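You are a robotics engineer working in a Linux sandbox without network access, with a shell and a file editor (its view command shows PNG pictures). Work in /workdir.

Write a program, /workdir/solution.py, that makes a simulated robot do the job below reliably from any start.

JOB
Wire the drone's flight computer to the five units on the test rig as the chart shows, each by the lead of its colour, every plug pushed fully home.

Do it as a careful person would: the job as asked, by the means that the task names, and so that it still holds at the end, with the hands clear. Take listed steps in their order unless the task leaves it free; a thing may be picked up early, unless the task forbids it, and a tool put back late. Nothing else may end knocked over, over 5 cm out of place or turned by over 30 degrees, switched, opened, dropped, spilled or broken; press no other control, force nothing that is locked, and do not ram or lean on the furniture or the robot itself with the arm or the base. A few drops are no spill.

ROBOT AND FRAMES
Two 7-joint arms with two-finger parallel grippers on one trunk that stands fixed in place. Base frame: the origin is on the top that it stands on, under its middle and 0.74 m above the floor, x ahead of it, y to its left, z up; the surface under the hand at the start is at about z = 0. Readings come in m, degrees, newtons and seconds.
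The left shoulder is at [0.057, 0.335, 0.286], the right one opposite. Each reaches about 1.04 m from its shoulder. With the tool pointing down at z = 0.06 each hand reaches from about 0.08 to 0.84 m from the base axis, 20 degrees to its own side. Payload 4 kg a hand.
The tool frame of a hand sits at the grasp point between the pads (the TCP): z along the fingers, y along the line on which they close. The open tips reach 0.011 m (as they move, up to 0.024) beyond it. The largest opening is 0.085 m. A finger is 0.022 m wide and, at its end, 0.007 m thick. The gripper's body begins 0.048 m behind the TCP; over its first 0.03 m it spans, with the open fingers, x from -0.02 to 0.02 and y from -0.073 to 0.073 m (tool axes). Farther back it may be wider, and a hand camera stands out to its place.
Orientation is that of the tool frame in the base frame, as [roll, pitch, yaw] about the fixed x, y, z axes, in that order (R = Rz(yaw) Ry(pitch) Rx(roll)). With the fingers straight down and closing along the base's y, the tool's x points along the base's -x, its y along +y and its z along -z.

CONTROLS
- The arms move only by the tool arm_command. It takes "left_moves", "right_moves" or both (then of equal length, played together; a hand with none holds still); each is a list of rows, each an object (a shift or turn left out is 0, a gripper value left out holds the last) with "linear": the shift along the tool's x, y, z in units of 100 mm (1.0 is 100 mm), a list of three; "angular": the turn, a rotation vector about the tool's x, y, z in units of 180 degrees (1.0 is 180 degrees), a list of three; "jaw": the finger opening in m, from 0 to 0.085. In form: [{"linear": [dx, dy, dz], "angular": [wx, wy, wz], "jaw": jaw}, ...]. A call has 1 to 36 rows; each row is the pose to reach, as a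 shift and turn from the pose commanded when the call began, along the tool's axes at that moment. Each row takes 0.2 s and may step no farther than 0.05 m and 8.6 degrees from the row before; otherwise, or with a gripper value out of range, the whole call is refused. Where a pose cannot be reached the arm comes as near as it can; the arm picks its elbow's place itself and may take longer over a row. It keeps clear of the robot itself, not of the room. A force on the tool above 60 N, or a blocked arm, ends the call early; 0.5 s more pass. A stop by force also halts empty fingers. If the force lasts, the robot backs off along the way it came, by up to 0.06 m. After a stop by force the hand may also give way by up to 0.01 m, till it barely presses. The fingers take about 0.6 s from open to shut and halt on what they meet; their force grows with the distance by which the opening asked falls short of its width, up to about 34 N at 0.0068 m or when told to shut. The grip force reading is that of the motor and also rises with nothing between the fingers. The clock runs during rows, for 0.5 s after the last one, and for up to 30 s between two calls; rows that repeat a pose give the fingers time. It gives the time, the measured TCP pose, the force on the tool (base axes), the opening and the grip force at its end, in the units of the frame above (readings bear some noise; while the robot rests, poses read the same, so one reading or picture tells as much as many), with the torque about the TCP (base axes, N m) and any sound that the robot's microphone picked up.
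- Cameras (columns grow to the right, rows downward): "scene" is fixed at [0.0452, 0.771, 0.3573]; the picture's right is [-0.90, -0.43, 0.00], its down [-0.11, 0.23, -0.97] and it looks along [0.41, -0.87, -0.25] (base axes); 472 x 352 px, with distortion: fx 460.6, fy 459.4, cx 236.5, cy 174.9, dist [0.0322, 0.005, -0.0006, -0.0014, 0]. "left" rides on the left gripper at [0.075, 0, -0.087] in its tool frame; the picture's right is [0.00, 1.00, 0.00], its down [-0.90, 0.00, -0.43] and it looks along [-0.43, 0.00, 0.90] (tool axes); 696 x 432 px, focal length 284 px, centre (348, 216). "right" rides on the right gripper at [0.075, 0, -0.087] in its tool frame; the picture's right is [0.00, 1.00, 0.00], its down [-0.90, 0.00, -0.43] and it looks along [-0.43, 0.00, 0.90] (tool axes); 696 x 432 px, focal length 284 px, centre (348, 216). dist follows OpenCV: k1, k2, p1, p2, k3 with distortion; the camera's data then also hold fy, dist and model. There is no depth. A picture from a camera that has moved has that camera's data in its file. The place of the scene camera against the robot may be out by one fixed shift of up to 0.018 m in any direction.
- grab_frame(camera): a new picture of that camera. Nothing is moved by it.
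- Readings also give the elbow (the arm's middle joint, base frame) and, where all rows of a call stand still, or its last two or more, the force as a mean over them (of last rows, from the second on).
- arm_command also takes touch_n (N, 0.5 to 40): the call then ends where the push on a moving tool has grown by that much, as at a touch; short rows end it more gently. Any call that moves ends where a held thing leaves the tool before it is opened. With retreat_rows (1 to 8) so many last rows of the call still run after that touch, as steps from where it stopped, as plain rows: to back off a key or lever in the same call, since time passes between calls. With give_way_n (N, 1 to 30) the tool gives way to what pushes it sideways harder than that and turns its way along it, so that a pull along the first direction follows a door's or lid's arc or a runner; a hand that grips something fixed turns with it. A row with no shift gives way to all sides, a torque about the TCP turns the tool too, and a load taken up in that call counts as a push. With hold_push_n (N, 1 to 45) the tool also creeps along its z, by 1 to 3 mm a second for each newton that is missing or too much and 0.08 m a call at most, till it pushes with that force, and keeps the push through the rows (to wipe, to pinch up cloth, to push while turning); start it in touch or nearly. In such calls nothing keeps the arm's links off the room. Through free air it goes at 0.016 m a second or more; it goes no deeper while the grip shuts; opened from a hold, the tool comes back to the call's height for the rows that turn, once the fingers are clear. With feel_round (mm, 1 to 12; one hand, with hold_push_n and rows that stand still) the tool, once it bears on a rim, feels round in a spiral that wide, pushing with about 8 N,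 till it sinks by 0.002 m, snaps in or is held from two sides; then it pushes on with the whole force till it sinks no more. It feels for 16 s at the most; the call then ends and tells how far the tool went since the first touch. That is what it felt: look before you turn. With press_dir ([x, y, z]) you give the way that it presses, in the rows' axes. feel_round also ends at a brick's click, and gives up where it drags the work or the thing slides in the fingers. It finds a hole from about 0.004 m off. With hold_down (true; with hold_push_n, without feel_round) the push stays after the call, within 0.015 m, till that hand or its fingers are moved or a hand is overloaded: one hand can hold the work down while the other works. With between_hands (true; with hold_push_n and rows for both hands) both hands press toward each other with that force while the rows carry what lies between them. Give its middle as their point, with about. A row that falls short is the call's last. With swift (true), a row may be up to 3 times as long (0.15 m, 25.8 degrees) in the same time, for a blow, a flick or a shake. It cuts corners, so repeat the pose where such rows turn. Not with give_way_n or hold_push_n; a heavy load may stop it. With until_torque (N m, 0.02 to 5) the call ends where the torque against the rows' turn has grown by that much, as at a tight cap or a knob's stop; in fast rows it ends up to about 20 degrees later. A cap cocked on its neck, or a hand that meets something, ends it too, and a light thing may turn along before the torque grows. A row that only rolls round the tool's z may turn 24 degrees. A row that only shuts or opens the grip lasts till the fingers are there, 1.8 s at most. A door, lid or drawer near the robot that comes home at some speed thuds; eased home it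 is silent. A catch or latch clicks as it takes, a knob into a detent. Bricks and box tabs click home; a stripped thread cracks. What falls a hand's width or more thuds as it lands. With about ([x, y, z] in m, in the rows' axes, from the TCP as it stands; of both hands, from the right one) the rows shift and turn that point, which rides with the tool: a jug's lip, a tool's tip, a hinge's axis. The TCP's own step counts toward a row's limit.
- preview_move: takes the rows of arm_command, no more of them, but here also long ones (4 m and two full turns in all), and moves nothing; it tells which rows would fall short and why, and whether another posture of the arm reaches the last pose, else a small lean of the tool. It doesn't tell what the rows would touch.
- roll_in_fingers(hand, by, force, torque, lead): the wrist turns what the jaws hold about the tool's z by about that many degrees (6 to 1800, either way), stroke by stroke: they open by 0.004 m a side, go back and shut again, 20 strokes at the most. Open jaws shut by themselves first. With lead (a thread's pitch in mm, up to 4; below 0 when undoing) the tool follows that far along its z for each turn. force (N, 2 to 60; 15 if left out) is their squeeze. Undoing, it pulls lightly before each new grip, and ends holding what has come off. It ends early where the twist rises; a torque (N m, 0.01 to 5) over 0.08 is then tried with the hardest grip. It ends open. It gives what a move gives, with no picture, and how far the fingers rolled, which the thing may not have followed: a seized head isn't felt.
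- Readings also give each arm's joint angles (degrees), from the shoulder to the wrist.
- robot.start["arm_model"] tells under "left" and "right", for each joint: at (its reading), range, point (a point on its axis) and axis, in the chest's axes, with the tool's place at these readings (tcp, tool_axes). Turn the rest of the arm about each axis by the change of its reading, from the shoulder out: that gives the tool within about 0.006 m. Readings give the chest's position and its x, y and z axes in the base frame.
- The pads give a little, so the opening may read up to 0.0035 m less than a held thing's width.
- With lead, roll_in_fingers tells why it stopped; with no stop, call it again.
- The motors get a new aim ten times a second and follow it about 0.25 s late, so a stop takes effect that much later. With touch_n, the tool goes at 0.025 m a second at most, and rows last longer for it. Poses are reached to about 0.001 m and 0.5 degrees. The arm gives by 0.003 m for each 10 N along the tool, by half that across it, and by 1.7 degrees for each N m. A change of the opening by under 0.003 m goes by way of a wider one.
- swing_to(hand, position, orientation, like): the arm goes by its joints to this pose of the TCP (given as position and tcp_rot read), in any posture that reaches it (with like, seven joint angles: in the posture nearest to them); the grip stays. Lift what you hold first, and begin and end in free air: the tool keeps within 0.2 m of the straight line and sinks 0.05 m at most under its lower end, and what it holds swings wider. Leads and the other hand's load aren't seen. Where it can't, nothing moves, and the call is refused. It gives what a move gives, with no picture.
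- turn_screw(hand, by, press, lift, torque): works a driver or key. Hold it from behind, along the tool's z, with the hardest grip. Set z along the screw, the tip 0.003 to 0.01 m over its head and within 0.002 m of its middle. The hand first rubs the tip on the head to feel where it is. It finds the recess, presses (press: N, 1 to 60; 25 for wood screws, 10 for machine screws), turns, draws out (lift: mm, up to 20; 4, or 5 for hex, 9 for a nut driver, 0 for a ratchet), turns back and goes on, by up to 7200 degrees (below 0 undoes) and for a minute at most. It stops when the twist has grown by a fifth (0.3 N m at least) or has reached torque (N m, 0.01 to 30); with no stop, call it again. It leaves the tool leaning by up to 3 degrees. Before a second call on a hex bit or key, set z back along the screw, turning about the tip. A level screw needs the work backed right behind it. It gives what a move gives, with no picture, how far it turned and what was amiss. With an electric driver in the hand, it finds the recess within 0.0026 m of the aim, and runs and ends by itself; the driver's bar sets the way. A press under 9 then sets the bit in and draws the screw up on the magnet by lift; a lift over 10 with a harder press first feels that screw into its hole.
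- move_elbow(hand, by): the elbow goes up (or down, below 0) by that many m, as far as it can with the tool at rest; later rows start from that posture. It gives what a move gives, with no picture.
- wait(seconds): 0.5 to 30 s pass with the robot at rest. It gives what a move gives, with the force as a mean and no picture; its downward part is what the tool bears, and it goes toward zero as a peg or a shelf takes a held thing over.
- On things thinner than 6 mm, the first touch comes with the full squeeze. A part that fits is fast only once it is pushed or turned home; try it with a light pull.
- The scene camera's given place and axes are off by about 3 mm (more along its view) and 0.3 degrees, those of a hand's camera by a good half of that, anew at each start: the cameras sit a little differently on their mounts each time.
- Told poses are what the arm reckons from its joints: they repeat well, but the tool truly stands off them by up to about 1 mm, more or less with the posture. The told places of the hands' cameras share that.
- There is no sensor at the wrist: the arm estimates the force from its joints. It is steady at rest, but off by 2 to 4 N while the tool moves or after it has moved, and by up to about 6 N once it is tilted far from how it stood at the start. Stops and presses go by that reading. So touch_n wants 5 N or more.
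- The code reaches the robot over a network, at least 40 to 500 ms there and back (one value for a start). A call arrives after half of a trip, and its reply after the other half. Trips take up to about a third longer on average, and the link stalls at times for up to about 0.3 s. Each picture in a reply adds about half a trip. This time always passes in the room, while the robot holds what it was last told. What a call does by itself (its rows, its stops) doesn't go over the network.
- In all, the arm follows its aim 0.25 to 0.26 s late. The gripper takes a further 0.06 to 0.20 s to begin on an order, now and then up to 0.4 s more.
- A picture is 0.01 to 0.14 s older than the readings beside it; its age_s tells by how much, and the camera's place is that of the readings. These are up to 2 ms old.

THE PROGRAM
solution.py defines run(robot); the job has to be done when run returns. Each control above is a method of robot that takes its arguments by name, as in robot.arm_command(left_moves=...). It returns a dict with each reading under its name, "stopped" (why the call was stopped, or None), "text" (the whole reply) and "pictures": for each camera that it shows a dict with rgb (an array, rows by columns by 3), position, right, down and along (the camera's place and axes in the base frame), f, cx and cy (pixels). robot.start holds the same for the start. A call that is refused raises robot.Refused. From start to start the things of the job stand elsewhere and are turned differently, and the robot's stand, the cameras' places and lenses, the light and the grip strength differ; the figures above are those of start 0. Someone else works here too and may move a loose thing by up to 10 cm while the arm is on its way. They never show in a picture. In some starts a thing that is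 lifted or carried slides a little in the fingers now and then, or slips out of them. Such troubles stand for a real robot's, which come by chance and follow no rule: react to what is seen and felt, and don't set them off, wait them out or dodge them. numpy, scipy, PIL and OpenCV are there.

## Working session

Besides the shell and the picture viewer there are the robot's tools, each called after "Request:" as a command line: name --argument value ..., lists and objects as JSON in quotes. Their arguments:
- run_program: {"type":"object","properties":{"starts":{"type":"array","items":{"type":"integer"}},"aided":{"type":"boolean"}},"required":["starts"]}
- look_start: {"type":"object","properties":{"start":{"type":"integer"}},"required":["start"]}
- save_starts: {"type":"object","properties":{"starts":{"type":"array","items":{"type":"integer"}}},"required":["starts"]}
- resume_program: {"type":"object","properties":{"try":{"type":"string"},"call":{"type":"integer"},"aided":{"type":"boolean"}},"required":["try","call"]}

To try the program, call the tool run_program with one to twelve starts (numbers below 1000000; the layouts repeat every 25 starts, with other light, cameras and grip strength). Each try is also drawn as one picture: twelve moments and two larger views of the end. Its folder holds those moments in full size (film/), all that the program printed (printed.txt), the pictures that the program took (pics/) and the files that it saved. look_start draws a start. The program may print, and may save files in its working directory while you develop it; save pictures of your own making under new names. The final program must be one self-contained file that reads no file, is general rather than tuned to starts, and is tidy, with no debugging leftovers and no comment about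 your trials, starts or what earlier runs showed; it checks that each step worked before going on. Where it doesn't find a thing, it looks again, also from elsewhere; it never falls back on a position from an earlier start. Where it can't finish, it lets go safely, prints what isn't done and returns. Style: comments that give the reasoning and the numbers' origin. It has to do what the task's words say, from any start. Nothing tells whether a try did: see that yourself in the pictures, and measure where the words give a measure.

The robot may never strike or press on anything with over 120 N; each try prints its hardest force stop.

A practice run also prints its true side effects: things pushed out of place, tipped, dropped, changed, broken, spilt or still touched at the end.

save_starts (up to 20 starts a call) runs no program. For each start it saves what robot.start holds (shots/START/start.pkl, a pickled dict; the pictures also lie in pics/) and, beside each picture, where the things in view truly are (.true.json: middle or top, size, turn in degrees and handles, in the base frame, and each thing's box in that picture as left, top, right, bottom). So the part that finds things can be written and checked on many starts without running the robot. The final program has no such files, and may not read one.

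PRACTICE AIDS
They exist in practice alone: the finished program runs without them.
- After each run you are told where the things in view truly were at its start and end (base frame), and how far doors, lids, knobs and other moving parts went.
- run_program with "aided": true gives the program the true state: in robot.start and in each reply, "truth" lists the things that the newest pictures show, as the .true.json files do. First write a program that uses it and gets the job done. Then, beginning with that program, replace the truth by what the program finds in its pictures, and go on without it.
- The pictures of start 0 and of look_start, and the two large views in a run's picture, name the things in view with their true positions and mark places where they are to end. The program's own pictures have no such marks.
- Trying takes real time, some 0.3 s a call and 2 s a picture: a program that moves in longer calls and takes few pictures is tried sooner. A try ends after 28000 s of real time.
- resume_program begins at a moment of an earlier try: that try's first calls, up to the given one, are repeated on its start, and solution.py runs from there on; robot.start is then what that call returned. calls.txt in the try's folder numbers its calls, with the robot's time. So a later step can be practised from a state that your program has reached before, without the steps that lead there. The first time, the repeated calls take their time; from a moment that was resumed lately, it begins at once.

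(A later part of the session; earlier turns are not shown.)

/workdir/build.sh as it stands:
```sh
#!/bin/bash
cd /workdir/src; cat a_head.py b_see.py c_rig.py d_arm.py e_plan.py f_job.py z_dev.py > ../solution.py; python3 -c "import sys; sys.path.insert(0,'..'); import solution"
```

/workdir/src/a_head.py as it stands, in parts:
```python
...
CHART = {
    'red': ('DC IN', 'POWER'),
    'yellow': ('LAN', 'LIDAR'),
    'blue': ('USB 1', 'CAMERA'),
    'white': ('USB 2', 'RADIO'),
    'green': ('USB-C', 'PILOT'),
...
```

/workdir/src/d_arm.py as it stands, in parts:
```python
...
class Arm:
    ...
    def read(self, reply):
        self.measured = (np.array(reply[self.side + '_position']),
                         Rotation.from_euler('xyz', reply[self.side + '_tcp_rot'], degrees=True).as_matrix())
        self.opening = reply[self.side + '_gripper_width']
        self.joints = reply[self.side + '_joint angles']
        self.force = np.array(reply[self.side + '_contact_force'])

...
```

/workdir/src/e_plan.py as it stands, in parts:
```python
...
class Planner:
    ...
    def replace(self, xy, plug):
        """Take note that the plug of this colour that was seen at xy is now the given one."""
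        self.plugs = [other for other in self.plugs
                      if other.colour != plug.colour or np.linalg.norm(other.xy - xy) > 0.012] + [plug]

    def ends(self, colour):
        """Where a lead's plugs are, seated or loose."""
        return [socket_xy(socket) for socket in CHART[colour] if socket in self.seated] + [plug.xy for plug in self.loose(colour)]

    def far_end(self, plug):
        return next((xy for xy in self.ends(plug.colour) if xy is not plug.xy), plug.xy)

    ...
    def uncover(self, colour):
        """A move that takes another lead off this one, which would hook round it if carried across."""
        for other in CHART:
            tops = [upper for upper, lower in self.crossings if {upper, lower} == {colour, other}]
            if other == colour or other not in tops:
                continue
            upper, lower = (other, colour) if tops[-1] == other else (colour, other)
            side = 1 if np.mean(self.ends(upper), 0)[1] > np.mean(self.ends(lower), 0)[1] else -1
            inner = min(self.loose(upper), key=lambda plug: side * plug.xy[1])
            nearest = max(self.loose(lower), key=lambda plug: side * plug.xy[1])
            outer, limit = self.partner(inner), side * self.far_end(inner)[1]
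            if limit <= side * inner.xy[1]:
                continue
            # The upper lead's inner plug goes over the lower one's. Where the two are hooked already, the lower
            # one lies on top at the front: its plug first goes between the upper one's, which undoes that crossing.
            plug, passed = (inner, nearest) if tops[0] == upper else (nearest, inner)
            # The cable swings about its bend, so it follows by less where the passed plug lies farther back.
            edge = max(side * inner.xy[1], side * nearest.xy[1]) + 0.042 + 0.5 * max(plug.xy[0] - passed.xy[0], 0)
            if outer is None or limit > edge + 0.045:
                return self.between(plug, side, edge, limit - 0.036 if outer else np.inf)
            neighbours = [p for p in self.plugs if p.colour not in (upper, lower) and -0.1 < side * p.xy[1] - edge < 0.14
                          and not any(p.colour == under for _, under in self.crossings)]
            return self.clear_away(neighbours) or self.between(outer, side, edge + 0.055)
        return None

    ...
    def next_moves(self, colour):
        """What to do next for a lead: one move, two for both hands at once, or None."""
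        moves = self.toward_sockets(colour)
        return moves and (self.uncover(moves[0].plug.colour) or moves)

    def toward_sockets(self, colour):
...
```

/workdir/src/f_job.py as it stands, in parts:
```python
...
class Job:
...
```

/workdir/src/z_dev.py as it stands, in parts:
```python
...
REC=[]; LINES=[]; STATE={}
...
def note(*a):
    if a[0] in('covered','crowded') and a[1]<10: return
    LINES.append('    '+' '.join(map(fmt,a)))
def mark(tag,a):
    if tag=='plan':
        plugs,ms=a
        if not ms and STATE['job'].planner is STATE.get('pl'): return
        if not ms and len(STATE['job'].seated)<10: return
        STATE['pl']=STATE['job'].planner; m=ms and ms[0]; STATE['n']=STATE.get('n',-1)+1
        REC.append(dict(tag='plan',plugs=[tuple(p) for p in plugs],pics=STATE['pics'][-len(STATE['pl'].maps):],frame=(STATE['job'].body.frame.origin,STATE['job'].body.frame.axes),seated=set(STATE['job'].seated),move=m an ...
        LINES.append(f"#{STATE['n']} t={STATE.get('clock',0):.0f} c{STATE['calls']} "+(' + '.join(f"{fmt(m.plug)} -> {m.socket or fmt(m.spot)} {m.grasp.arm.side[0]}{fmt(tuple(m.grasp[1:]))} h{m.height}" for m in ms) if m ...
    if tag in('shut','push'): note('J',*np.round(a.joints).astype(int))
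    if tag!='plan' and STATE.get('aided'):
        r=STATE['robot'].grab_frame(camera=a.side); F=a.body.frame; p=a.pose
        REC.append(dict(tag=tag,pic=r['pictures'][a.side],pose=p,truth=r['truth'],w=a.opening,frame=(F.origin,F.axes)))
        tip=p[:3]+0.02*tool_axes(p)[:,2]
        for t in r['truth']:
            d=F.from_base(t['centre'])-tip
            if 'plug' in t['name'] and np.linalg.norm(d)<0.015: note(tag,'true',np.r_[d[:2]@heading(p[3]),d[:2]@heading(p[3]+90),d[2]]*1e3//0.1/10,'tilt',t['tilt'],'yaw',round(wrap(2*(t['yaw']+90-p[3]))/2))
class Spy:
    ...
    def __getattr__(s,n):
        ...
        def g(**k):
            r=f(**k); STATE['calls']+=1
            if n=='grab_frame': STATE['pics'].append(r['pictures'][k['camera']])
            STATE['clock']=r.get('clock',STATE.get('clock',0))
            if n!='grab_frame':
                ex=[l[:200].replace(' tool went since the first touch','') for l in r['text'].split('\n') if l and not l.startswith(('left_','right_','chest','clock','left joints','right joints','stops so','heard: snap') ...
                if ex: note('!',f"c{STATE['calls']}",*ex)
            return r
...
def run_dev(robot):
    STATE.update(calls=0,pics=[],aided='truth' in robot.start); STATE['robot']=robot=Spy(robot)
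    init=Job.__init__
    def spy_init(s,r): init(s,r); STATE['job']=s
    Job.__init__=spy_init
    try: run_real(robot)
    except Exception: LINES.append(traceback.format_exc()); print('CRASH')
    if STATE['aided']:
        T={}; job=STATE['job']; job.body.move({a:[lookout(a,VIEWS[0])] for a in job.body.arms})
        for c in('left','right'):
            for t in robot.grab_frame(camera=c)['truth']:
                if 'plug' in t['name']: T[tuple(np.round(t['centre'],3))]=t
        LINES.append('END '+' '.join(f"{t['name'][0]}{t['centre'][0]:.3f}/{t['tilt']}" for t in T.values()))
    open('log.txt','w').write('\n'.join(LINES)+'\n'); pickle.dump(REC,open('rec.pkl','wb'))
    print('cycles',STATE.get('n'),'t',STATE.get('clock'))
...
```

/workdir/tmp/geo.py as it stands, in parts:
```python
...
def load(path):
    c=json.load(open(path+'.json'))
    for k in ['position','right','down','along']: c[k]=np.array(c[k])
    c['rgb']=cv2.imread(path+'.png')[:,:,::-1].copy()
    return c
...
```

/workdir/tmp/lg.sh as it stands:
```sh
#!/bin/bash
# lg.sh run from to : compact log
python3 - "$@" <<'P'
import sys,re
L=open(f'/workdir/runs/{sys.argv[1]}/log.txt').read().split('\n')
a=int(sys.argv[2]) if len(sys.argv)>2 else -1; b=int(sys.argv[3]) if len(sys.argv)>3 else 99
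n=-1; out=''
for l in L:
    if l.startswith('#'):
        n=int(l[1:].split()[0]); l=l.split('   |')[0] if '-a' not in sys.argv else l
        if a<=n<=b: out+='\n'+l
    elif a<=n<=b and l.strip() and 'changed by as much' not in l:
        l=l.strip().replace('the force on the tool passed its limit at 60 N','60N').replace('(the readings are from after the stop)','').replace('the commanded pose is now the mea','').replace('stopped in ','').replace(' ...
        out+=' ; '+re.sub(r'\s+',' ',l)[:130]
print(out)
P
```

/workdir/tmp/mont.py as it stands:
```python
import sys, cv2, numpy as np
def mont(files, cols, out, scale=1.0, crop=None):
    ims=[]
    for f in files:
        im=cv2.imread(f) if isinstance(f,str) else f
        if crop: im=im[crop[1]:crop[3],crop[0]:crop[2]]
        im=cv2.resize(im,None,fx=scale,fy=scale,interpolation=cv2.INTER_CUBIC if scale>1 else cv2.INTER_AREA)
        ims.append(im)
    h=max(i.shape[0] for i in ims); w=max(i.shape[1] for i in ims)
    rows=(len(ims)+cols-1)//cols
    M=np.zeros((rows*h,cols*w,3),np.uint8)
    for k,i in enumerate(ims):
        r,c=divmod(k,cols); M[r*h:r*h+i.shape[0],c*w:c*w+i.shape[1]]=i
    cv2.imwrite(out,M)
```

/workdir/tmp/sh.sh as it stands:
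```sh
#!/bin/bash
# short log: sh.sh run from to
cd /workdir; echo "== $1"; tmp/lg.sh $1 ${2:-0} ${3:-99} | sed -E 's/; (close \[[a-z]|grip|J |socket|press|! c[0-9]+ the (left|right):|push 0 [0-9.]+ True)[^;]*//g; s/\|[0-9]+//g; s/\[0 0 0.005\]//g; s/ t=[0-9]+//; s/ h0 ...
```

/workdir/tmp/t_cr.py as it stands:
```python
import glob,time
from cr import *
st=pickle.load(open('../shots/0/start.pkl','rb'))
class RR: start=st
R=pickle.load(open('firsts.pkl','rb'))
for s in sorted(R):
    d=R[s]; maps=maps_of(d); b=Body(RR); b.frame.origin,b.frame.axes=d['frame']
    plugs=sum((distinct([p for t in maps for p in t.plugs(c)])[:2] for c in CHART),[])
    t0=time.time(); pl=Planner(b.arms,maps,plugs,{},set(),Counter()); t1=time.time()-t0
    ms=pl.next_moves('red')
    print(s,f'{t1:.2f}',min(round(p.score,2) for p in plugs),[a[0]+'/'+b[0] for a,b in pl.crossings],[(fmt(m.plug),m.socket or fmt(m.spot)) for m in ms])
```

View /workdir/tmp/m1.png

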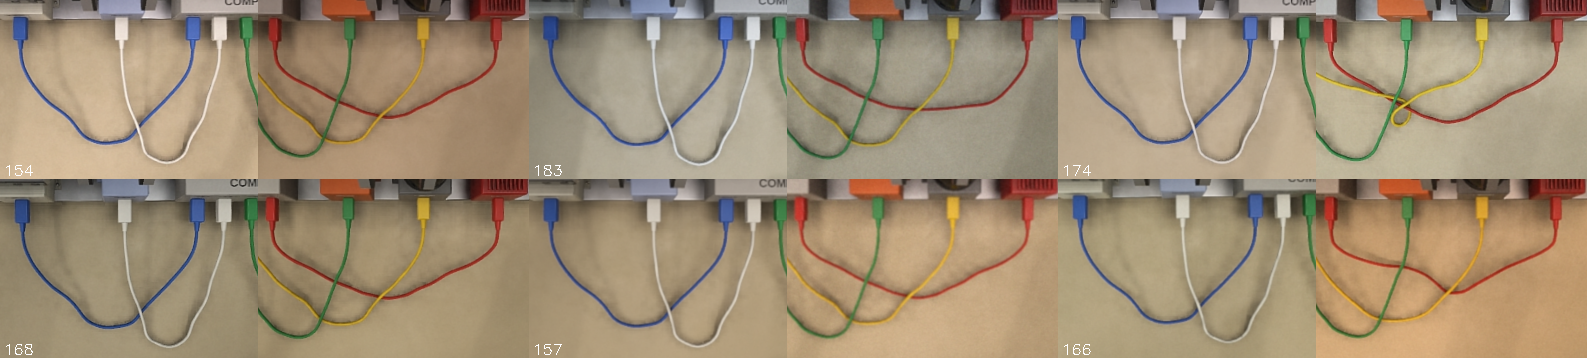

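```bash
cd /workdir; python3 - <<'P'
def sub(f,a,b):
    s=open('src/'+f).read(); assert s.count(a)==1,(f,a,s.count(a)); open('src/'+f,'w').write(s.replace(a,b))
sub('e_plan.py','''        return moves and (self.uncover(moves[0].plug.colour) or moves)
''','''        if not moves:
            return None
        plug = moves[0].plug
        covered = [plug.colour]
        if len(moves) == 1 and moves[0].socket:
            # Once seated, the plug that reaches into a lead below could no longer be lifted off it.
            for lower in CHART:
                if (colour, lower) in self.crossings and abs(plug.xy[1] - self.middle(lower)) < abs(self.far_end(plug)[1] - self.middle(lower)):
                    covered.append(lower)
        return next(filter(None, map(self.uncover, covered)), moves)
''')
sub('e_plan.py','''    def far_end(self, plug):
''','''    def middle(self, colour):
        return np.mean(self.ends(colour), 0)[1]

    def far_end(self, plug):
''')
sub('e_plan.py','np.mean(self.ends(upper), 0)[1] > np.mean(self.ends(lower), 0)[1]','self.middle(upper) > self.middle(lower)')
sub('z_dev.py',"if tag!='plan' and STATE.get('aided'):","if tag!='plan' and STATE.get('aided') and not DROP:")
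sub('z_dev.py',"REC=[];","DROP=0.25; REC=[];")
sub('z_dev.py',"""            r=f(**k); STATE['calls']+=1
""","""            if n=='arm_command' and STATE.pop('carry',0) and STATE['aided'] and STATE['rng'].random()<DROP:
                keys=[q for q in k if q.endswith('_moves')]; key=keys[STATE['rng'].integers(len(keys))]
                for q in keys: k[q]=(k[q]+[dict(k[q][-1]) for _ in range(6)])[:36]
                at=STATE['rng'].integers(1,len(k[key])-6)
                for i in range(at,len(k[key])): k[key][i]['jaw']=0.035 if i<at+3 else 0.0
                note('DROP',key[0],f'{at}/{len(k[key])-6}')
            r=f(**k); STATE['calls']+=1
""")
sub('z_dev.py',"""    init=Job.__init__
""","""    STATE['rng']=np.random.default_rng(int(robot.start['pictures']['left']['rgb'].sum()))
    carry=Job.carry
    def spy_carry(s,*a): STATE['carry']=1; carry(s,*a)
    Job.carry=spy_carry
    init=Job.__init__
""")
sub('z_dev.py',"    if STATE['aided']:\n","    if STATE['aided'] and not DROP:\n")
P
./build.sh; cd tmp; python3 t_cr.py | grep -E "/"
```

```text
0 0.03 0.89 ['b/g'] [('y(-45,-7,8|91)', 'y(-65,34,20|100)')]
2 0.04 0.85 ['r/y'] [('r(-194,-71,3|94)', 'DC IN')]
4 0.03 0.88 ['r/w'] [('r(-107,-116,6|94)', 'DC IN')]
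6 0.03 0.78 ['y/b'] [('r(-41,-161,-2|93)', 'DC IN')]
7 0.04 0.85 ['r/y'] [('w(-86,-292,9|86)', 'w(-80,-463,-20|100)')]
13 0.04 0.8 ['b/y'] [('r(-111,-138,24|95)', 'DC IN')]
16 0.05 0.86 ['y/r', 'y/r'] [('y(-92,-35,10|91)', 'y(-80,34,0|100)')]
18 0.04 0.84 ['r/y', 'r/y'] [('w(-97,-264,14|85)', 'w(-80,-463,-20|100)')]
21 0.03 0.84 ['r/w', 'w/r'] [('w(-83,-279,-24|84)', 'w(-80,-330,0|100)')]
23 0.04 0.82 ['y/r', 'y/r', 'r/y', 'r/y'] [('r(-82,-120,-20|98)', 'r(-80,-176,0|100)')]
24 0.03 0.86 ['y/r', 'y/r', 'r/y', 'r/y'] [('w(-72,-283,4|86)', 'w(-80,-463,-20|100)')]
```

Request:
run_program --starts '[1,5,9,24]' --aided true

```text
start 1: the program ran to its end; ended at 604 s after 333 calls; force stops 0; side effects: none; picture: runs/021_start1/film.png
truly, at the start (base frame, m): blue lead middle [0.198, 0.097, 0.003]; blue plug middle [0.314, 0.122, 0.005], turned -92.0 degrees; blue plug middle [0.312, 0.066, 0.005], turned -92.0 degrees; white lead middle [0.2, -0.387, 0.003]; white plug middle [0.291, -0.312, 0.005], turned -64.0 degrees; white plug middle [0.316, -0.362, 0.005], turned -64.0 degrees; green lead middle [0.297, 0.285, 0.002]; green plug middle [0.413, 0.296, 0.005], turned -99.0 degrees; green plug middle [0.405, 0.24, 0.005], turned -99.0 degrees; yellow lead middle [0.305, -0.024, 0.003]; yellow plug middle [0.418, -0.064, 0.007], turned -123.0 degrees; yellow plug middle [0.388, -0.111, 0.007], turned -123.0 degrees; red lead middle [0.231, -0.248, 0.003]; red plug middle [0.338, -0.196, 0.006], turned -78.0 degrees; red plug middle [0.349, -0.251, 0.006], turned -78.0 degrees; wiring chart middle [0.656, -0.092, 0.133], turned -89.0 degrees
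truly, at the end (base frame, m): blue lead middle [0.335, 0.12, 0.02]; blue plug middle [0.434, 0.23, 0.037], turned -90.0 degrees; blue plug middle [0.434, 0.008, 0.036], turned -90.0 degrees; white lead middle [0.323, 0.038, 0.017]; white plug middle [0.434, 0.1, 0.036], turned -90.0 degrees; white plug middle [0.434, -0.026, 0.035], turned -90.0 degrees; green lead middle [0.328, -0.143, 0.02]; green plug middle [0.434, -0.06, 0.036], turned -90.0 degrees; green plug middle [0.434, -0.225, 0.036], turned -90.0 degrees; yellow lead middle [0.336, -0.208, 0.019]; yellow plug middle [0.437, -0.094, 0.036], turned -89.0 degrees; yellow plug middle [0.437, -0.32, 0.036], turned -90.0 degrees; red lead middle [0.353, -0.271, 0.02]; red plug middle [0.434, -0.128, 0.037], turned -90.0 degrees; red plug middle [0.434, -0.415, 0.037], turned -90.0 degrees; stapler arm middle [0.641, 0.53, 0.041], turned to -0.0 degrees (shut 0.0, open 9.0)
truly, parts that move: stapler arm turns from 0 (shut) to 9 (open) degrees: -0 at the start, -0 to -0 on the way, -0 at the end
cycles 16 t 603.8

start 5: the program ran to its end; ended at 591 s after 342 calls; force stops 0; side effects: none; picture: runs/021_start5/film.png
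truly, at the start (base frame, m): blue lead middle [0.197, 0.146, 0.003]; blue plug middle [0.296, 0.21, 0.005], turned -71.0 degrees; blue plug middle [0.314, 0.157, 0.005], turned -71.0 degrees; white lead middle [0.234, -0.168, 0.003]; white plug middle [0.348, -0.196, 0.005], turned -117.0 degrees; white plug middle [0.322, -0.246, 0.005], turned -117.0 degrees; green lead middle [0.305, 0.372, 0.002]; green plug middle [0.414, 0.411, 0.005], turned -84.0 degrees; green plug middle [0.42, 0.355, 0.005], turned -84.0 degrees; yellow lead middle [0.304, 0.08, 0.003]; yellow plug middle [0.405, 0.144, 0.007], turned -71.0 degrees; yellow plug middle [0.423, 0.091, 0.007], turned -71.0 degrees; red lead middle [0.193, 0.016, 0.003]; red plug middle [0.303, -0.026, 0.006], turned -125.0 degrees; red plug middle [0.271, -0.072, 0.006], turned -125.0 degrees; wiring chart middle [0.664, 0.03, 0.133], turned -90.0 degrees
truly, at the end (base frame, m): blue lead middle [0.334, 0.22, 0.019]; blue plug middle [0.434, 0.33, 0.036], turned -90.0 degrees; blue plug middle [0.434, 0.108, 0.036], turned -91.0 degrees; white lead middle [0.323, 0.137, 0.018]; white plug middle [0.434, 0.2, 0.035], turned -90.0 degrees; white plug middle [0.434, 0.074, 0.036], turned -90.0 degrees; green lead middle [0.347, -0.048, 0.03]; green plug middle [0.434, 0.04, 0.036], turned -89.0 degrees; green plug middle [0.434, -0.125, 0.037], turned 89.0 degrees; yellow lead middle [0.337, -0.109, 0.018]; yellow plug middle [0.437, 0.006, 0.036], turned -89.0 degrees; yellow plug middle [0.437, -0.22, 0.036], turned -90.0 degrees; red lead middle [0.353, -0.171, 0.019]; red plug middle [0.434, -0.028, 0.036], turned -89.0 degrees; red plug middle [0.434, -0.315, 0.037], turned -90.0 degrees; stapler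 arm middle [0.641, 0.63, 0.041], turned to -0.0 degrees (shut 0.0, open 9.0)
truly, parts that move: stapler arm turns from 0 (shut) to 9 (open) degrees: -0 at the start, -0 to -0 on the way, -0 at the end
cycles 18 t 590.7

start 9: the program ran to its end; ended at 661 s after 394 calls; force stops 0; side effects: none; picture: runs/021_start9/film.png
truly, at the start (base frame, m): blue lead middle [0.24, 0.061, 0.003]; blue plug middle [0.332, 0.134, 0.005], turned -65.0 degrees; blue plug middle [0.356, 0.083, 0.005], turned -65.0 degrees; white lead middle [0.245, -0.209, 0.003]; white plug middle [0.362, -0.225, 0.005], turned -111.0 degrees; white plug middle [0.341, -0.277, 0.005], turned -111.0 degrees; green lead middle [0.208, 0.25, 0.002]; green plug middle [0.312, 0.304, 0.005], turned -77.0 degrees; green plug middle [0.325, 0.249, 0.005], turned -77.0 degrees; yellow lead middle [0.184, -0.092, 0.003]; yellow plug middle [0.282, -0.024, 0.007], turned -69.0 degrees; yellow plug middle [0.303, -0.076, 0.007], turned -69.0 degrees; red lead middle [0.26, -0.119, 0.003]; red plug middle [0.377, -0.087, 0.006], turned -119.0 degrees; red plug middle [0.35, -0.136, 0.006], turned -119.0 degrees; wiring chart middle [0.614, -0.02, 0.133], turned -90.0 degrees
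truly, at the end (base frame, m): blue lead middle [0.284, 0.17, 0.018]; blue plug middle [0.384, 0.28, 0.036], turned -90.0 degrees; blue plug middle [0.384, 0.058, 0.035], turned -91.0 degrees; white lead middle [0.274, 0.088, 0.018]; white plug middle [0.384, 0.15, 0.036], turned -90.0 degrees; white plug middle [0.384, 0.024, 0.036], turned -90.0 degrees; green lead middle [0.278, -0.091, 0.019]; green plug middle [0.384, -0.01, 0.036], turned -90.0 degrees; green plug middle [0.384, -0.175, 0.036], turned -90.0 degrees; yellow lead middle [0.287, -0.157, 0.019]; yellow plug middle [0.387, -0.044, 0.036], turned -90.0 degrees; yellow plug middle [0.387, -0.27, 0.036], turned -90.0 degrees; red lead middle [0.307, -0.228, 0.02]; red plug middle [0.384, -0.078, 0.037], turned -90.0 degrees; red plug middle [0.384, -0.365, 0.037], turned -90.0 degrees; stapler arm middle [0.591, 0.58, 0.041], turned to -0.0 degrees (shut 0.0, open 9.0)
truly, parts that move: stapler arm turns from 0 (shut) to 9 (open) degrees: -0 at the start, -0 to -0 on the way, -0 at the end
cycles 23 t 660.7

start 24: the program ran to its end; ended at 732 s after 432 calls; force stops 0; side effects: none; picture: runs/021_start24/film.png
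truly, at the start (base frame, m): blue lead middle [0.309, 0.059, 0.003]; blue plug middle [0.427, 0.052, 0.005], turned -107.0 degrees; blue plug middle [0.411, -0.002, 0.005], turned -107.0 degrees; white lead middle [0.263, -0.373, 0.003]; white plug middle [0.375, -0.337, 0.005], turned -86.0 degrees; white plug middle [0.379, -0.393, 0.005], turned -86.0 degrees; green lead middle [0.259, 0.267, 0.002]; green plug middle [0.369, 0.228, 0.005], turned -124.0 degrees; green plug middle [0.338, 0.181, 0.005], turned -124.0 degrees; yellow lead middle [0.265, -0.141, 0.004]; yellow plug middle [0.385, -0.115, 0.007], turned -91.0 degrees; yellow plug middle [0.377, -0.168, 0.007], turned -89.0 degrees; red lead middle [0.276, -0.213, 0.004]; red plug middle [0.39, -0.23, 0.006], turned -111.0 degrees; red plug middle [0.374, -0.283, 0.006], turned -112.0 degrees; wiring chart middle [0.649, -0.118, 0.133], turned -90.0 degrees
truly, at the end (base frame, m): blue lead middle [0.335, 0.07, 0.02]; blue plug middle [0.434, 0.18, 0.037], turned -90.0 degrees; blue plug middle [0.434, -0.042, 0.036], turned -90.0 degrees; white lead middle [0.324, -0.012, 0.019]; white plug middle [0.434, 0.05, 0.036], turned -90.0 degrees; white plug middle [0.434, -0.077, 0.036], turned -89.0 degrees; green lead middle [0.328, -0.193, 0.02]; green plug middle [0.434, -0.11, 0.036], turned -90.0 degrees; green plug middle [0.434, -0.275, 0.036], turned -90.0 degrees; yellow lead middle [0.336, -0.257, 0.019]; yellow plug middle [0.437, -0.144, 0.037], turned -90.0 degrees; yellow plug middle [0.437, -0.37, 0.036], turned -90.0 degrees; red lead middle [0.353, -0.322, 0.019]; red plug middle [0.434, -0.178, 0.036], turned -90.0 degrees; red plug middle [0.434, -0.465, 0.037], turned -90.0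 degrees; stapler arm middle [0.641, 0.48, 0.041], turned to -0.0 degrees (shut 0.0, open 9.0)
truly, parts that move: stapler arm turns from 0 (shut) to 9 (open) degrees: -0 at the start, -0 to -0 on the way, -0 at the end
cycles 23 t 731.9
```

```bash
cd /workdir; for r in 1 5 9 24; do W=330 tmp/sh.sh 021_start$r | grep -A1 -E "==|DROP|draw|one hand|False|looking|swung|Trace" | grep -v '^--' | sed -E 's/the (left|right) hand//; s/ +/ /g'; done
```

```text
== 021_start1
#0 c9 y(-36,-3,-31) -> y(-80,41,0) r[0 0 0.009] 
#2 c33 r(-110,-137,14) -> DC IN r ; DROP r 2/7 ; lost 0
#3 c42 r(-108,-130,16) -> DC IN r 
#13 c199 w(-92,-457,-46E) -> USB 2 r h0.2 + w(-71,-193,21) -> RADIO l h0.2 ; push 0 7.8 False ; push 12 7.6 True 
#14 c234 g(-76,400,12) -> USB-C l h0.2 + g(-78,335,3) -> PILOT r h0.2 
== 021_start5
#0 c9 r(-147,-66,-32) -> DC IN r 
#6 c112 g(-29,373,5) -> g(-50,412,0) l ; DROP l 7/8
#7 c122 g(-24,317,4) -> g(-65,335,0) l ; DROP l 1/8
#8 c132 g(-23,320,3) -> g(-65,342,0) l 
#13 c215 g(-45,384,21) -> USB-C l h0.2 + g(-50,212,-5) -> PILOT r h0.2 ; DROP r 6/22 ; lost 0 
#14 c239 g(-90,169,24E) -> PILOT l ; crowded 96 
#15 c251 g(-57,213,42) -> PILOT l ; DROP l 1/17 ; lost 0
#16 c260 g(-49,201,33) -> PILOT l 
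== 021_start9
#0 c8 y(-119,-14,19) -> y(-65,34,20) r 
#3 c48 w(-59,-268,-22) -> w(-80,-463,-20) r ; DROP r 6/12 ; ! c54 heard: thud
#4 c58 w(-61,-347,-29) -> w(-80,-463,-20) r ; DROP r 6/9 ; ! c64 heard: thud
#5 c68 w(-34,-221,25) -> w(-65,-400,-40) r ; DROP r 2/14
#6 c78 w(-29,-228,25) -> w(-65,-400,-40) r[-10 0 0.005] 
#8 c106 y(-65,-16,5) -> LIDAR r h0.2 + y(-77,33,13) -> LAN l h0.2 ; DROP l 8/15 ; ! c120 heard: thud 
#9 c131 y(-105,-31,60) -> LAN r 
#11 c163 g(-86,319,14) -> g(-65,398,20) l[0 -12 0.005] ; DROP l 5/8 ; ! c169 heard: thud
#12 c173 g(-78,362,15) -> g(-65,398,20) l[0 -12 0.005] 
#16 c225 w(-75,-450,-41E) -> USB 2 r h0.2 + w(-52,-204,21) -> RADIO l h0.2 ; push 0 11.3 False ; push 12 12.9 True 
#17 c260 g(-66,338,5) -> g(-50,216,0) l ; DROP l 6/9
#18 c270 g(-67,400,18) -> USB-C l h0.2 + g(-62,255,-14) -> PILOT r h0.2 ; DROP l 14/23 ; ! c282 heard: thud 
#19 c293 g(-123,164,85) -> USB-C l ; crowded 28 
#20 c302 g(-124,164,86) -> USB-C l ; draw out g(-124,164,86) g(-130,136,90) g(-117,146,80) 
#21 c312 g(-135,112,83) -> USB-C l ; crowded 48 
== 021_start24
#0 c10 w(-70,-283,4) -> w(-80,-463,-20) r y/r,r/y 
#3 c55 r(-64,-185,-16) -> r(-65,-225,0) r h0.11 y/r,r/y ; DROP r 3/8
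#4 c68 r(-56,-185,-21) -> r(-50,-225,0) r h0.11 y/r,r/y 
#6 c98 r(-61,-219,-26) -> r(-65,-281,-20) r h0.11 r/y ; DROP r 4/8 ; ! c104 heard: thud
#7 c111 r(-50,-246,-19) -> r(-50,-281,-20) r h0.11 r/y 
#13 c197 y(-62,-24,9) -> LIDAR r h0.2 + y(-85,31,20) -> LAN l h0.2 ; DROP l 9/15 ; ! c209 heard: thud 
#14 c220 y(-93,-64,51) -> LAN r 
#16 c252 g(-84,339,-32) -> g(-80,398,0) l ; DROP l 8/10
#17 c262 g(-115,293,-32) -> g(-80,335,0) l 
```

```bash
cd /workdir; ls runs/021_start1/film | tr '\n' ' '; ls runs | head -5; ls pics | head; python3 - <<'P'
import cv2,glob
for f in sorted(glob.glob('runs/021_start1/film/*')): print(f, cv2.imread(f).shape if f.endswith(('png','jpg')) else '')
P
```

```text
00_0s.png 01_26s.png 02_49s.png 03_84s.png 04_112s.png 05_144s.png 06_184s.png 07_234s.png 08_288s.png 09_400s.png 10_495s.png 11_604s.png 002_start1
004_start0
005_start0
006_start0
007_start0
runs/021_start1/film/00_0s.png (400, 640, 3)
runs/021_start1/film/01_26s.png (400, 640, 3)
runs/021_start1/film/02_49s.png (400, 640, 3)
runs/021_start1/film/03_84s.png (400, 640, 3)
runs/021_start1/film/04_112s.png (400, 640, 3)
runs/021_start1/film/05_144s.png (400, 640, 3)
runs/021_start1/film/06_184s.png (400, 640, 3)
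runs/021_start1/film/07_234s.png (400, 640, 3)
runs/021_start1/film/08_288s.png (400, 640, 3)
runs/021_start1/film/09_400s.png (400, 640, 3)
runs/021_start1/film/10_495s.png (400, 640, 3)
runs/021_start1/film/11_604s.png (400, 640, 3)
```

```bash
cd /workdir/tmp; python3 - <<'P'
from sv import *
import glob,json
# rectify the chart from a hand picture that shows it
D=[d for d in pickle.load(open('../runs/021_start1/rec.pkl','rb')) if d['tag']=='plan']
a=cv2.imread('../runs/021_start1/film/00_0s.png'); b=D[0]['pics'][1]['rgb'][:,:,::-1]; c=cv2.imread('../start0/pics/000_scene.png')
fs=sorted(glob.glob('../runs/021_start1/pics/*right.png')); print(fs[:3])
d=cv2.imread(fs[0])
mont([cv2.resize(a[:160,200:500],None,fx=2.5,fy=2.5,interpolation=cv2.INTER_CUBIC),cv2.rotate(d,cv2.ROTATE_180),cv2.resize(c[:220,:300],None,fx=2.3,fy=2.3,interpolation=cv2.INTER_CUBIC),cv2.rotate(cv2.imread('../runs/021_start1/pics/000_left.png') if glob.glob('../runs/021_start1/pics/000_left.png') else d,cv2.ROTATE_180)],2,'m1.png')
P
```

```text
['../runs/021_start1/pics/000_right.png', '../runs/021_start1/pics/004_right.png', '../runs/021_start1/pics/008_right.png']
```

View /workdir/tmp/m1.png

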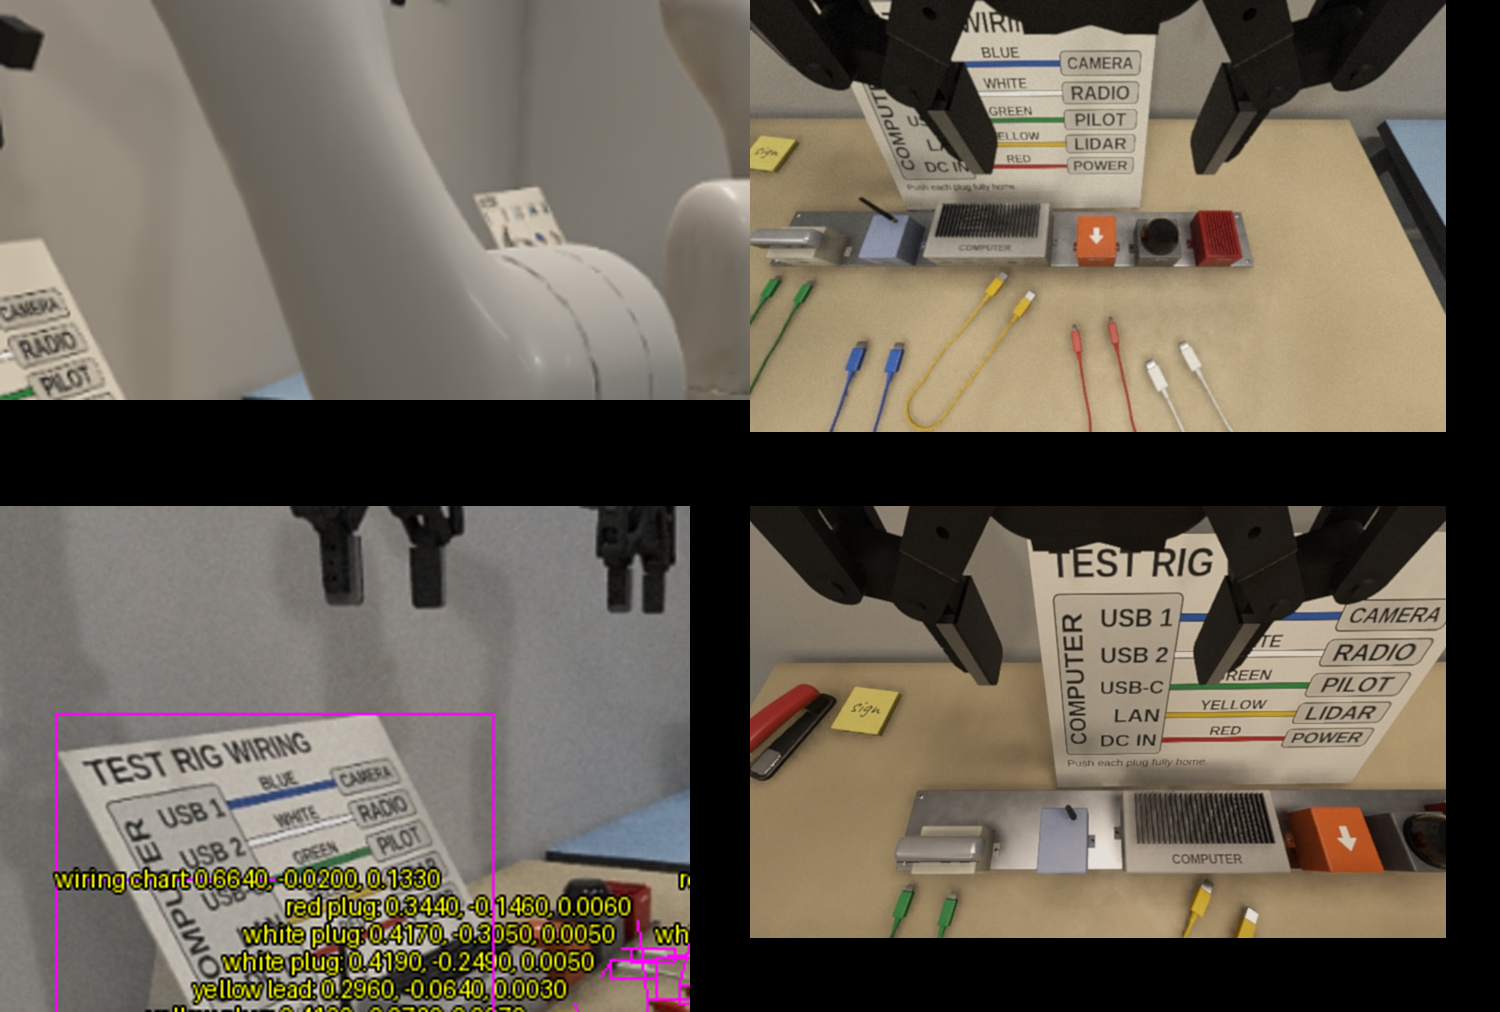

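```bash
cd /workdir; tmp/lg.sh 021_start5 13 16 | cut -c1-420; tmp/lg.sh 021_start9 19 21 | cut -c1-420; sed -i 's/^DROP=0.25/DROP=0.4/' src/z_dev.py; python3 - <<'P'
def sub(f,a,b):
    s=open('src/'+f).read(); assert s.count(a)==1,(f,a,s.count(a)); open('src/'+f,'w').write(s.replace(a,b))
sub('z_dev.py',"at=STATE['rng'].integers(1,len(k[key])-6)","at=STATE['rng'].integers(2,len(k[key])-4)")
sub('z_dev.py',"(k[q]+[dict(k[q][-1]) for _ in range(6)])[:36]","(k[q]+[dict(k[q][-1]) for _ in range(6)])[:36]")
P
./build.sh
```

```text
#13 t=360 c215 g(-45,384,21|91) -> USB-C l[0 0 0.005] h0.2 + g(-50,212,-5|97) -> PILOT r[0 0 0.005] h0.2  ; close [g(-46,385,23|99)] ; grip 0.014 ; J -44 43 -41 124 54 33 119 ; close [g(-53,212,-13|97)] ; grip 0.014 ; J 47 71 -41 48 41 72 89 ; DROP r 6/22 ; lost 0 ; socket -0.8 1.4 1.9 0.85 ; J 10 49 -46 102 46 50 102 ; ! c234 the left: [0.0063, 0.0001, 0.0012] ; push 0 10.7 True
#14 t=406 c239 g(-90,169,24E|72) -> PILOT l[0 0 0.005] h0.095  ; close [g(-89,170,25E|77)] ; crowded 96 ; grip 0.0088 ; J -1 38 -32 130 50 25 82
#15 t=424 c251 g(-57,213,42|97) -> PILOT l[0 0 0.005] h0.095  ; close [g(-58,214,43|99)] ; grip 0.0144 ; J -8 39 -29 126 46 26 79 ; DROP l 1/17 ; lost 0
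#16 t=442 c260 g(-49,201,33|98) -> PILOT l[0 0 0.005] h0.095  ; close [g(-50,203,35|98)] ; grip 0.0149 ; J -9 40 -33 124 47 28 84 ; socket -0.6 1.2 2.3 1.04 ; J 31 59 -45 75 43 63 100 ; ! c271 the left: [0.0063, 0.0006, 0.0006] ; push 0 12.2 True

#19 t=488 c293 g(-123,164,85|98) -> USB-C l[0 0 0.005] h0.095  ; close [g(-122,167,90|90)] ; crowded 28 ; grip 0.0163 ; J 27 33 -16 137 36 15 14
#20 t=503 c302 g(-124,164,86|97) -> USB-C l[0 0 0.005] h0.095  ; draw out g(-124,164,86|97) g(-130,136,90|100) g(-117,146,80|100) ; grip 0.0029 ; J 34 36 -20 129 36 20 15
#21 t=520 c312 g(-135,112,83|98) -> USB-C l[0 0 0.005] h0.095  ; close [g(-132,118,83|98)] ; crowded 48 ; grip 0.0141 ; J 32 35 -21 132 37 19 12 ; socket 0.6 2.6 0.7 0.86 ; J 17 50 -50 102 48 52 91 ; ! c323 the left: [0.0066, 0.0004, -0.0027] ; push 0 13.4 True
```

Request:
run_program --starts '[10,12,14,19,20,22]' --aided true

```text
start 10: the program ran to its end; ended at 953 s after 559 calls; force stops 1, the hardest at 60 N; side effects: none; picture: runs/022_start10/film.png
truly, at the start (base frame, m): blue lead middle [0.181, 0.077, 0.003]; blue plug middle [0.298, 0.119, 0.005], turned -79.0 degrees; blue plug middle [0.29, 0.067, 0.005], turned -80.0 degrees; white lead middle [0.159, -0.252, 0.003]; white plug middle [0.277, -0.259, 0.005], turned -107.0 degrees; white plug middle [0.26, -0.313, 0.005], turned -107.0 degrees; green lead middle [0.246, 0.258, 0.002]; green plug middle [0.363, 0.26, 0.005], turned -103.0 degrees; green plug middle [0.35, 0.206, 0.005], turned -103.0 degrees; yellow lead middle [0.229, -0.003, 0.003]; yellow plug middle [0.347, -0.009, 0.007], turned -105.0 degrees; yellow plug middle [0.333, -0.064, 0.007], turned -108.0 degrees; red lead middle [0.306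, -0.149, 0.003]; red plug middle [0.424, -0.141, 0.006], turned -100.0 degrees; red plug middle [0.414, -0.196, 0.006], turned -100.0 degrees; wiring chart middle [0.658, -0.036, 0.133], turned -88.0 degrees
truly, at the end (base frame, m): blue lead middle [0.335, 0.17, 0.017]; blue plug middle [0.434, 0.28, 0.036], turned -90.0 degrees; blue plug middle [0.434, 0.058, 0.035], turned -90.0 degrees; white lead middle [0.324, 0.088, 0.021]; white plug middle [0.434, 0.15, 0.037], turned -90.0 degrees; white plug middle [0.434, 0.024, 0.035], turned -89.0 degrees; green lead middle [0.328, -0.093, 0.02]; green plug middle [0.434, -0.01, 0.036], turned -89.0 degrees; green plug middle [0.434, -0.175, 0.037], turned -90.0 degrees; yellow lead middle [0.336, -0.157, 0.018]; yellow plug middle [0.437, -0.044, 0.036], turned -90.0 degrees; yellow plug middle [0.437, -0.27, 0.036], turned -90.0 degrees; red lead middle [0.354, -0.22, 0.018]; red plug middle [0.434, -0.078, 0.035], turned -90.0 degrees; red plug middle [0.434, -0.365, 0.036], turned -90.0 degrees; stapler arm middle [0.641, 0.58, 0.041], turned to -0.0 degrees (shut 0.0, open 9.0)
truly, parts that move: stapler arm turns from 0 (shut) to 9 (open) degrees: -0 at the start, -0 to -0 on the way, -0 at the end
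Interrupted: an arm cannot follow its way
cycles 32 t 953.3

start 12: the program ran to its end; ended at 709 s after 385 calls; force stops 0; side effects: none; picture: runs/022_start12/film.png
truly, at the start (base frame, m): blue lead middle [0.191, 0.133, 0.003]; blue plug middle [0.309, 0.136, 0.005], turned -102.0 degrees; blue plug middle [0.297, 0.082, 0.005], turned -102.0 degrees; white lead middle [0.215, -0.342, 0.003]; white plug middle [0.332, -0.325, 0.005], turned -96.0 degrees; white plug middle [0.326, -0.381, 0.005], turned -96.0 degrees; green lead middle [0.259, 0.318, 0.002]; green plug middle [0.366, 0.272, 0.005], turned -127.0 degrees; green plug middle [0.332, 0.228, 0.005], turned -127.0 degrees; yellow lead middle [0.189, -0.022, 0.003]; yellow plug middle [0.302, 0.018, 0.007], turned -84.0 degrees; yellow plug middle [0.307, -0.038, 0.007], turned -84.0 degrees; red lead middle [0.245, -0.151, 0.003]; red plug middle [0.363, -0.161, 0.006], turned -109.0 degrees; red plug middle [0.344, -0.214, 0.006], turned -109.0 degrees; wiring chart middle [0.607, -0.055, 0.133], turned -90.0 degrees
truly, at the end (base frame, m): blue lead middle [0.284, 0.12, 0.019]; blue plug middle [0.384, 0.23, 0.036], turned -90.0 degrees; blue plug middle [0.384, 0.008, 0.036], turned -91.0 degrees; white lead middle [0.274, 0.037, 0.02]; white plug middle [0.384, 0.1, 0.037], turned -90.0 degrees; white plug middle [0.384, -0.026, 0.036], turned -90.0 degrees; green lead middle [0.278, -0.144, 0.019]; green plug middle [0.384, -0.061, 0.036], turned -88.0 degrees; green plug middle [0.384, -0.225, 0.036], turned -90.0 degrees; yellow lead middle [0.294, -0.219, 0.019]; yellow plug middle [0.387, -0.094, 0.037], turned -89.0 degrees; yellow plug middle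 [0.387, -0.32, 0.036], turned -90.0 degrees; red lead middle [0.302, -0.267, 0.02]; red plug middle [0.384, -0.128, 0.035], turned -90.0 degrees; red plug middle [0.384, -0.415, 0.036], turned -90.0 degrees; stapler arm middle [0.591, 0.53, 0.041], turned to -0.0 degrees (shut 0.0, open 9.0)
truly, parts that move: stapler arm turns from 0 (shut) to 9 (open) degrees: -0 at the start, -0 to -0 on the way, -0 at the end
cycles 21 t 709.2

start 14: the program ran to its end; ended at 781 s after 438 calls; force stops 0; side effects: none; picture: runs/022_start14/film.png
truly, at the start (base frame, m): blue lead middle [0.213, 0.08, 0.003]; blue plug middle [0.321, 0.125, 0.005], turned -81.0 degrees; blue plug middle [0.33, 0.07, 0.005], turned -81.0 degrees; white lead middle [0.228, -0.315, 0.003]; white plug middle [0.34, -0.352, 0.005], turned -122.0 degrees; white plug middle [0.31, -0.4, 0.005], turned -122.0 degrees; green lead middle [0.192, 0.239, 0.002]; green plug middle [0.309, 0.236, 0.005], turned -105.0 degrees; green plug middle [0.294, 0.182, 0.005], turned -105.0 degrees; yellow lead middle [0.281, -0.065, 0.003]; yellow plug middle [0.388, -0.011, 0.007], turned -77.0 degrees; yellow plug middle [0.401, -0.065, 0.007], turned -77.0 degrees; red lead middle [0.31, -0.221, 0.003]; red plug middle [0.424, -0.194, 0.006], turned -91.0 degrees; red plug middle [0.424, -0.25, 0.006], turned -91.0 degrees; wiring chart middle [0.662, -0.02, 0.133], turned -91.0 degrees
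truly, at the end (base frame, m): blue lead middle [0.335, 0.121, 0.018]; blue plug middle [0.434, 0.23, 0.037], turned -90.0 degrees; blue plug middle [0.434, 0.008, 0.034], turned -90.0 degrees; white lead middle [0.324, 0.036, 0.02]; white plug middle [0.434, 0.1, 0.037], turned -90.0 degrees; white plug middle [0.434, -0.026, 0.036], turned -90.0 degrees; green lead middle [0.328, -0.142, 0.02]; green plug middle [0.434, -0.06, 0.037], turned -90.0 degrees; green plug middle [0.434, -0.225, 0.036], turned -90.0 degrees; yellow lead middle [0.336, -0.209, 0.017]; yellow plug middle [0.437, -0.094, 0.035], turned -90.0 degrees; yellow plug middle [0.437, -0.32, 0.036], turned -90.0 degrees; red lead middle [0.352, -0.272, 0.018]; red plug middle [0.434, -0.128, 0.036], turned -90.0 degrees; red plug middle [0.434, -0.415, 0.036], turned -90.0 degrees; stapler arm middle [0.641, 0.53, 0.041], turned to -0.0 degrees (shut 0.0, open 9.0)
truly, parts that move: stapler arm turns from 0 (shut) to 9 (open) degrees: -0 at the start, -0 to -0 on the way, -0 at the end
cycles 29 t 780.8

start 19: the program ran to its end; ended at 850 s after 523 calls; force stops 0; side effects: none; picture: runs/022_start19/film.png
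truly, at the start (base frame, m): blue lead middle [0.276, 0.082, 0.003]; blue plug middle [0.386, 0.123, 0.005], turned -84.0 degrees; blue plug middle [0.393, 0.067, 0.005], turned -84.0 degrees; white lead middle [0.152, -0.235, 0.003]; white plug middle [0.269, -0.217, 0.005], turned -95.0 degrees; white plug middle [0.264, -0.273, 0.005], turned -95.0 degrees; green lead middle [0.312, 0.246, 0.002]; green plug middle [0.418, 0.295, 0.005], turned -79.0 degrees; green plug middle [0.429, 0.241, 0.005], turned -79.0 degrees; yellow lead middle [0.237, -0.057, 0.003]; yellow plug middle [0.356, -0.046, 0.007], turned -98.0 degrees; yellow plug middle [0.348, -0.102, 0.007], turned -98.0 degrees; red lead middle [0.306, -0.148, 0.003]; red plug middle [0.417, -0.103, 0.006], turned -93.0 degrees; red plug middle [0.414, -0.159, 0.006], turned -93.0 degrees; wiring chart middle [0.651, -0.092, 0.133], turned -91.0 degrees
truly, at the end (base frame, m): blue lead middle [0.335, 0.17, 0.017]; blue plug middle [0.434, 0.28, 0.036], turned -90.0 degrees; blue plug middle [0.434, 0.058, 0.035], turned -90.0 degrees; white lead middle [0.323, 0.085, 0.017]; white plug middle [0.434, 0.15, 0.035], turned -90.0 degrees; white plug middle [0.434, 0.024, 0.035], turned -90.0 degrees; green lead middle [0.328, -0.092, 0.019]; green plug middle [0.434, -0.01, 0.037], turned -90.0 degrees; green plug middle [0.434, -0.175, 0.036], turned -90.0 degrees; yellow lead middle [0.336, -0.158, 0.018]; yellow plug middle [0.437, -0.044, 0.036], turned -90.0 degrees; yellow plug middle [0.437, -0.27, 0.036], turned -90.0 degrees; red lead middle [0.355, -0.227, 0.02]; red plug middle [0.434, -0.078, 0.037], turned -90.0 degrees; red plug middle [0.434, -0.365, 0.036], turned -90.0 degrees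; stapler arm middle [0.641, 0.58, 0.041], turned to -0.0 degrees (shut 0.0, open 9.0)
truly, parts that move: stapler arm turns from 0 (shut) to 9 (open) degrees: -0 at the start, -0 to -0 on the way, -0 at the end
cycles 36 t 850.3

start 20: the program ran to its end; ended at 1025 s after 612 calls; force stops 0; side effects: none; picture: runs/022_start20/film.png
truly, at the start (base frame, m): blue lead middle [0.258, 0.069, 0.003]; blue plug middle [0.34, 0.154, 0.005], turned -58.0 degrees; blue plug middle [0.37, 0.106, 0.005], turned -58.0 degrees; white lead middle [0.241, -0.219, 0.003]; white plug middle [0.358, -0.213, 0.005], turned -101.0 degrees; white plug middle [0.348, -0.268, 0.005], turned -101.0 degrees; green lead middle [0.249, 0.332, 0.002]; green plug middle [0.364, 0.31, 0.005], turned -115.0 degrees; green plug middle [0.34, 0.259, 0.005], turned -115.0 degrees; yellow lead middle [0.229, -0.074, 0.003]; yellow plug middle [0.346, -0.081, 0.007], turned -103.0 degrees; yellow plug middle [0.334, -0.136, 0.007], turned -103.0 degrees; red lead middle [0.133, -0.15, 0.003]; red plug middle [0.247, -0.121, 0.006], turned -89.0 degrees; red plug middle [0.248, -0.176, 0.006], turned -92.0 degrees; wiring chart middle [0.61, -0.101, 0.133], turned -89.0 degrees
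truly, at the end (base frame, m): blue lead middle [0.285, 0.12, 0.021]; blue plug middle [0.384, 0.23, 0.037], turned -90.0 degrees; blue plug middle [0.384, 0.008, 0.037], turned -90.0 degrees; white lead middle [0.228, -0.208, 0.003]; white plug middle [0.318, -0.06, 0.005], turned -44.0 degrees; white plug middle [0.293, -0.369, 0.005], turned -147.0 degrees; green lead middle [0.223, 0.314, 0.002]; green plug middle [0.341, 0.34, 0.005], turned -92.0 degrees; green plug middle [0.332, 0.282, 0.005], turned -90.0 degrees; yellow lead middle [0.304, -0.191, 0.017]; yellow plug middle [0.414, -0.083, 0.073], turned -47.0 degrees; yellow plug middle [0.359, -0.335, 0.007], turned -130.0 degrees; red lead middle [0.303, -0.27, 0.017]; red plug middle [0.384, -0.128, 0.035], turned -89.0 degrees; red plug middle [0.383, -0.414, 0.036], turned -92.0 degrees; stapler arm middle [0.591, 0.53, 0.041], turned to -0.0 degrees (shut 0.0, open 9.0)
truly, parts that move: stapler arm turns from 0 (shut) to 9 (open) degrees: -0 at the start, -0 to -0 on the way, -0 at the end
Not done: the yellow lead is not plugged into LAN.
Not done: the yellow lead is not plugged into LIDAR.
Not done: the white lead is not plugged into USB 2.
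Not done: the white lead is not plugged into RADIO.
Not done: the green lead is not plugged into USB-C.
Not done: the green lead is not plugged into PILOT.
cycles 42 t 1025.4

start 22: the program ran to its end; ended at 581 s after 373 calls; force stops 0; side effects: none; picture: runs/022_start22/film.png
truly, at the start (base frame, m): blue lead middle [0.302, 0.293, 0.003]; blue plug middle [0.418, 0.27, 0.005], turned -115.0 degrees; blue plug middle [0.394, 0.219, 0.005], turned -115.0 degrees; white lead middle [0.292, -0.116, 0.003]; white plug middle [0.408, -0.145, 0.005], turned -120.0 degrees; white plug middle [0.379, -0.193, 0.005], turned -120.0 degrees; green lead middle [0.235, 0.388, 0.002]; green plug middle [0.351, 0.376, 0.005], turned -110.0 degrees; green plug middle [0.332, 0.323, 0.005], turned -110.0 degrees; yellow lead middle [0.271, 0.131, 0.003]; yellow plug middle [0.39, 0.134, 0.007], turned -102.0 degrees; yellow plug middle [0.379, 0.079, 0.007], turned -102.0 degrees; red lead middle [0.172, -0.027, 0.003]; red plug middle [0.289, -0.011, 0.006], turned -96.0 degrees; red plug middle [0.283, -0.067, 0.006], turned -96.0 degrees; wiring chart middle [0.655, 0.031, 0.133], turned -88.0 degrees
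truly, at the end (base frame, m): blue lead middle [0.335, 0.219, 0.019]; blue plug middle [0.434, 0.33, 0.036], turned -90.0 degrees; blue plug middle [0.434, 0.108, 0.036], turned -90.0 degrees; white lead middle [0.324, 0.135, 0.017]; white plug middle [0.434, 0.2, 0.036], turned -90.0 degrees; white plug middle [0.434, 0.074, 0.035], turned -90.0 degrees; green lead middle [0.328, -0.043, 0.02]; green plug middle [0.434, 0.04, 0.036], turned -90.0 degrees; green plug middle [0.434, -0.125, 0.036], turned -90.0 degrees; yellow lead middle [0.336, -0.108, 0.019]; yellow plug middle [0.437, 0.006, 0.036], turned -90.0 degrees; yellow plug middle [0.437, -0.22, 0.036], turned -90.0 degrees; red lead middle [0.353, -0.171, 0.02]; red plug middle [0.434, -0.028, 0.037], turned -90.0 degrees; red plug middle [0.434, -0.315, 0.036], turned -90.0 degrees; stapler arm middle [0.641, 0.63, 0.041], turned to -0.0 degrees (shut 0.0, open 9.0)
truly, parts that move: stapler arm turns from 0 (shut) to 9 (open) degrees: -0 at the start, -0 to -0 on the way, -0 at the end
cycles 21 t 580.5
```

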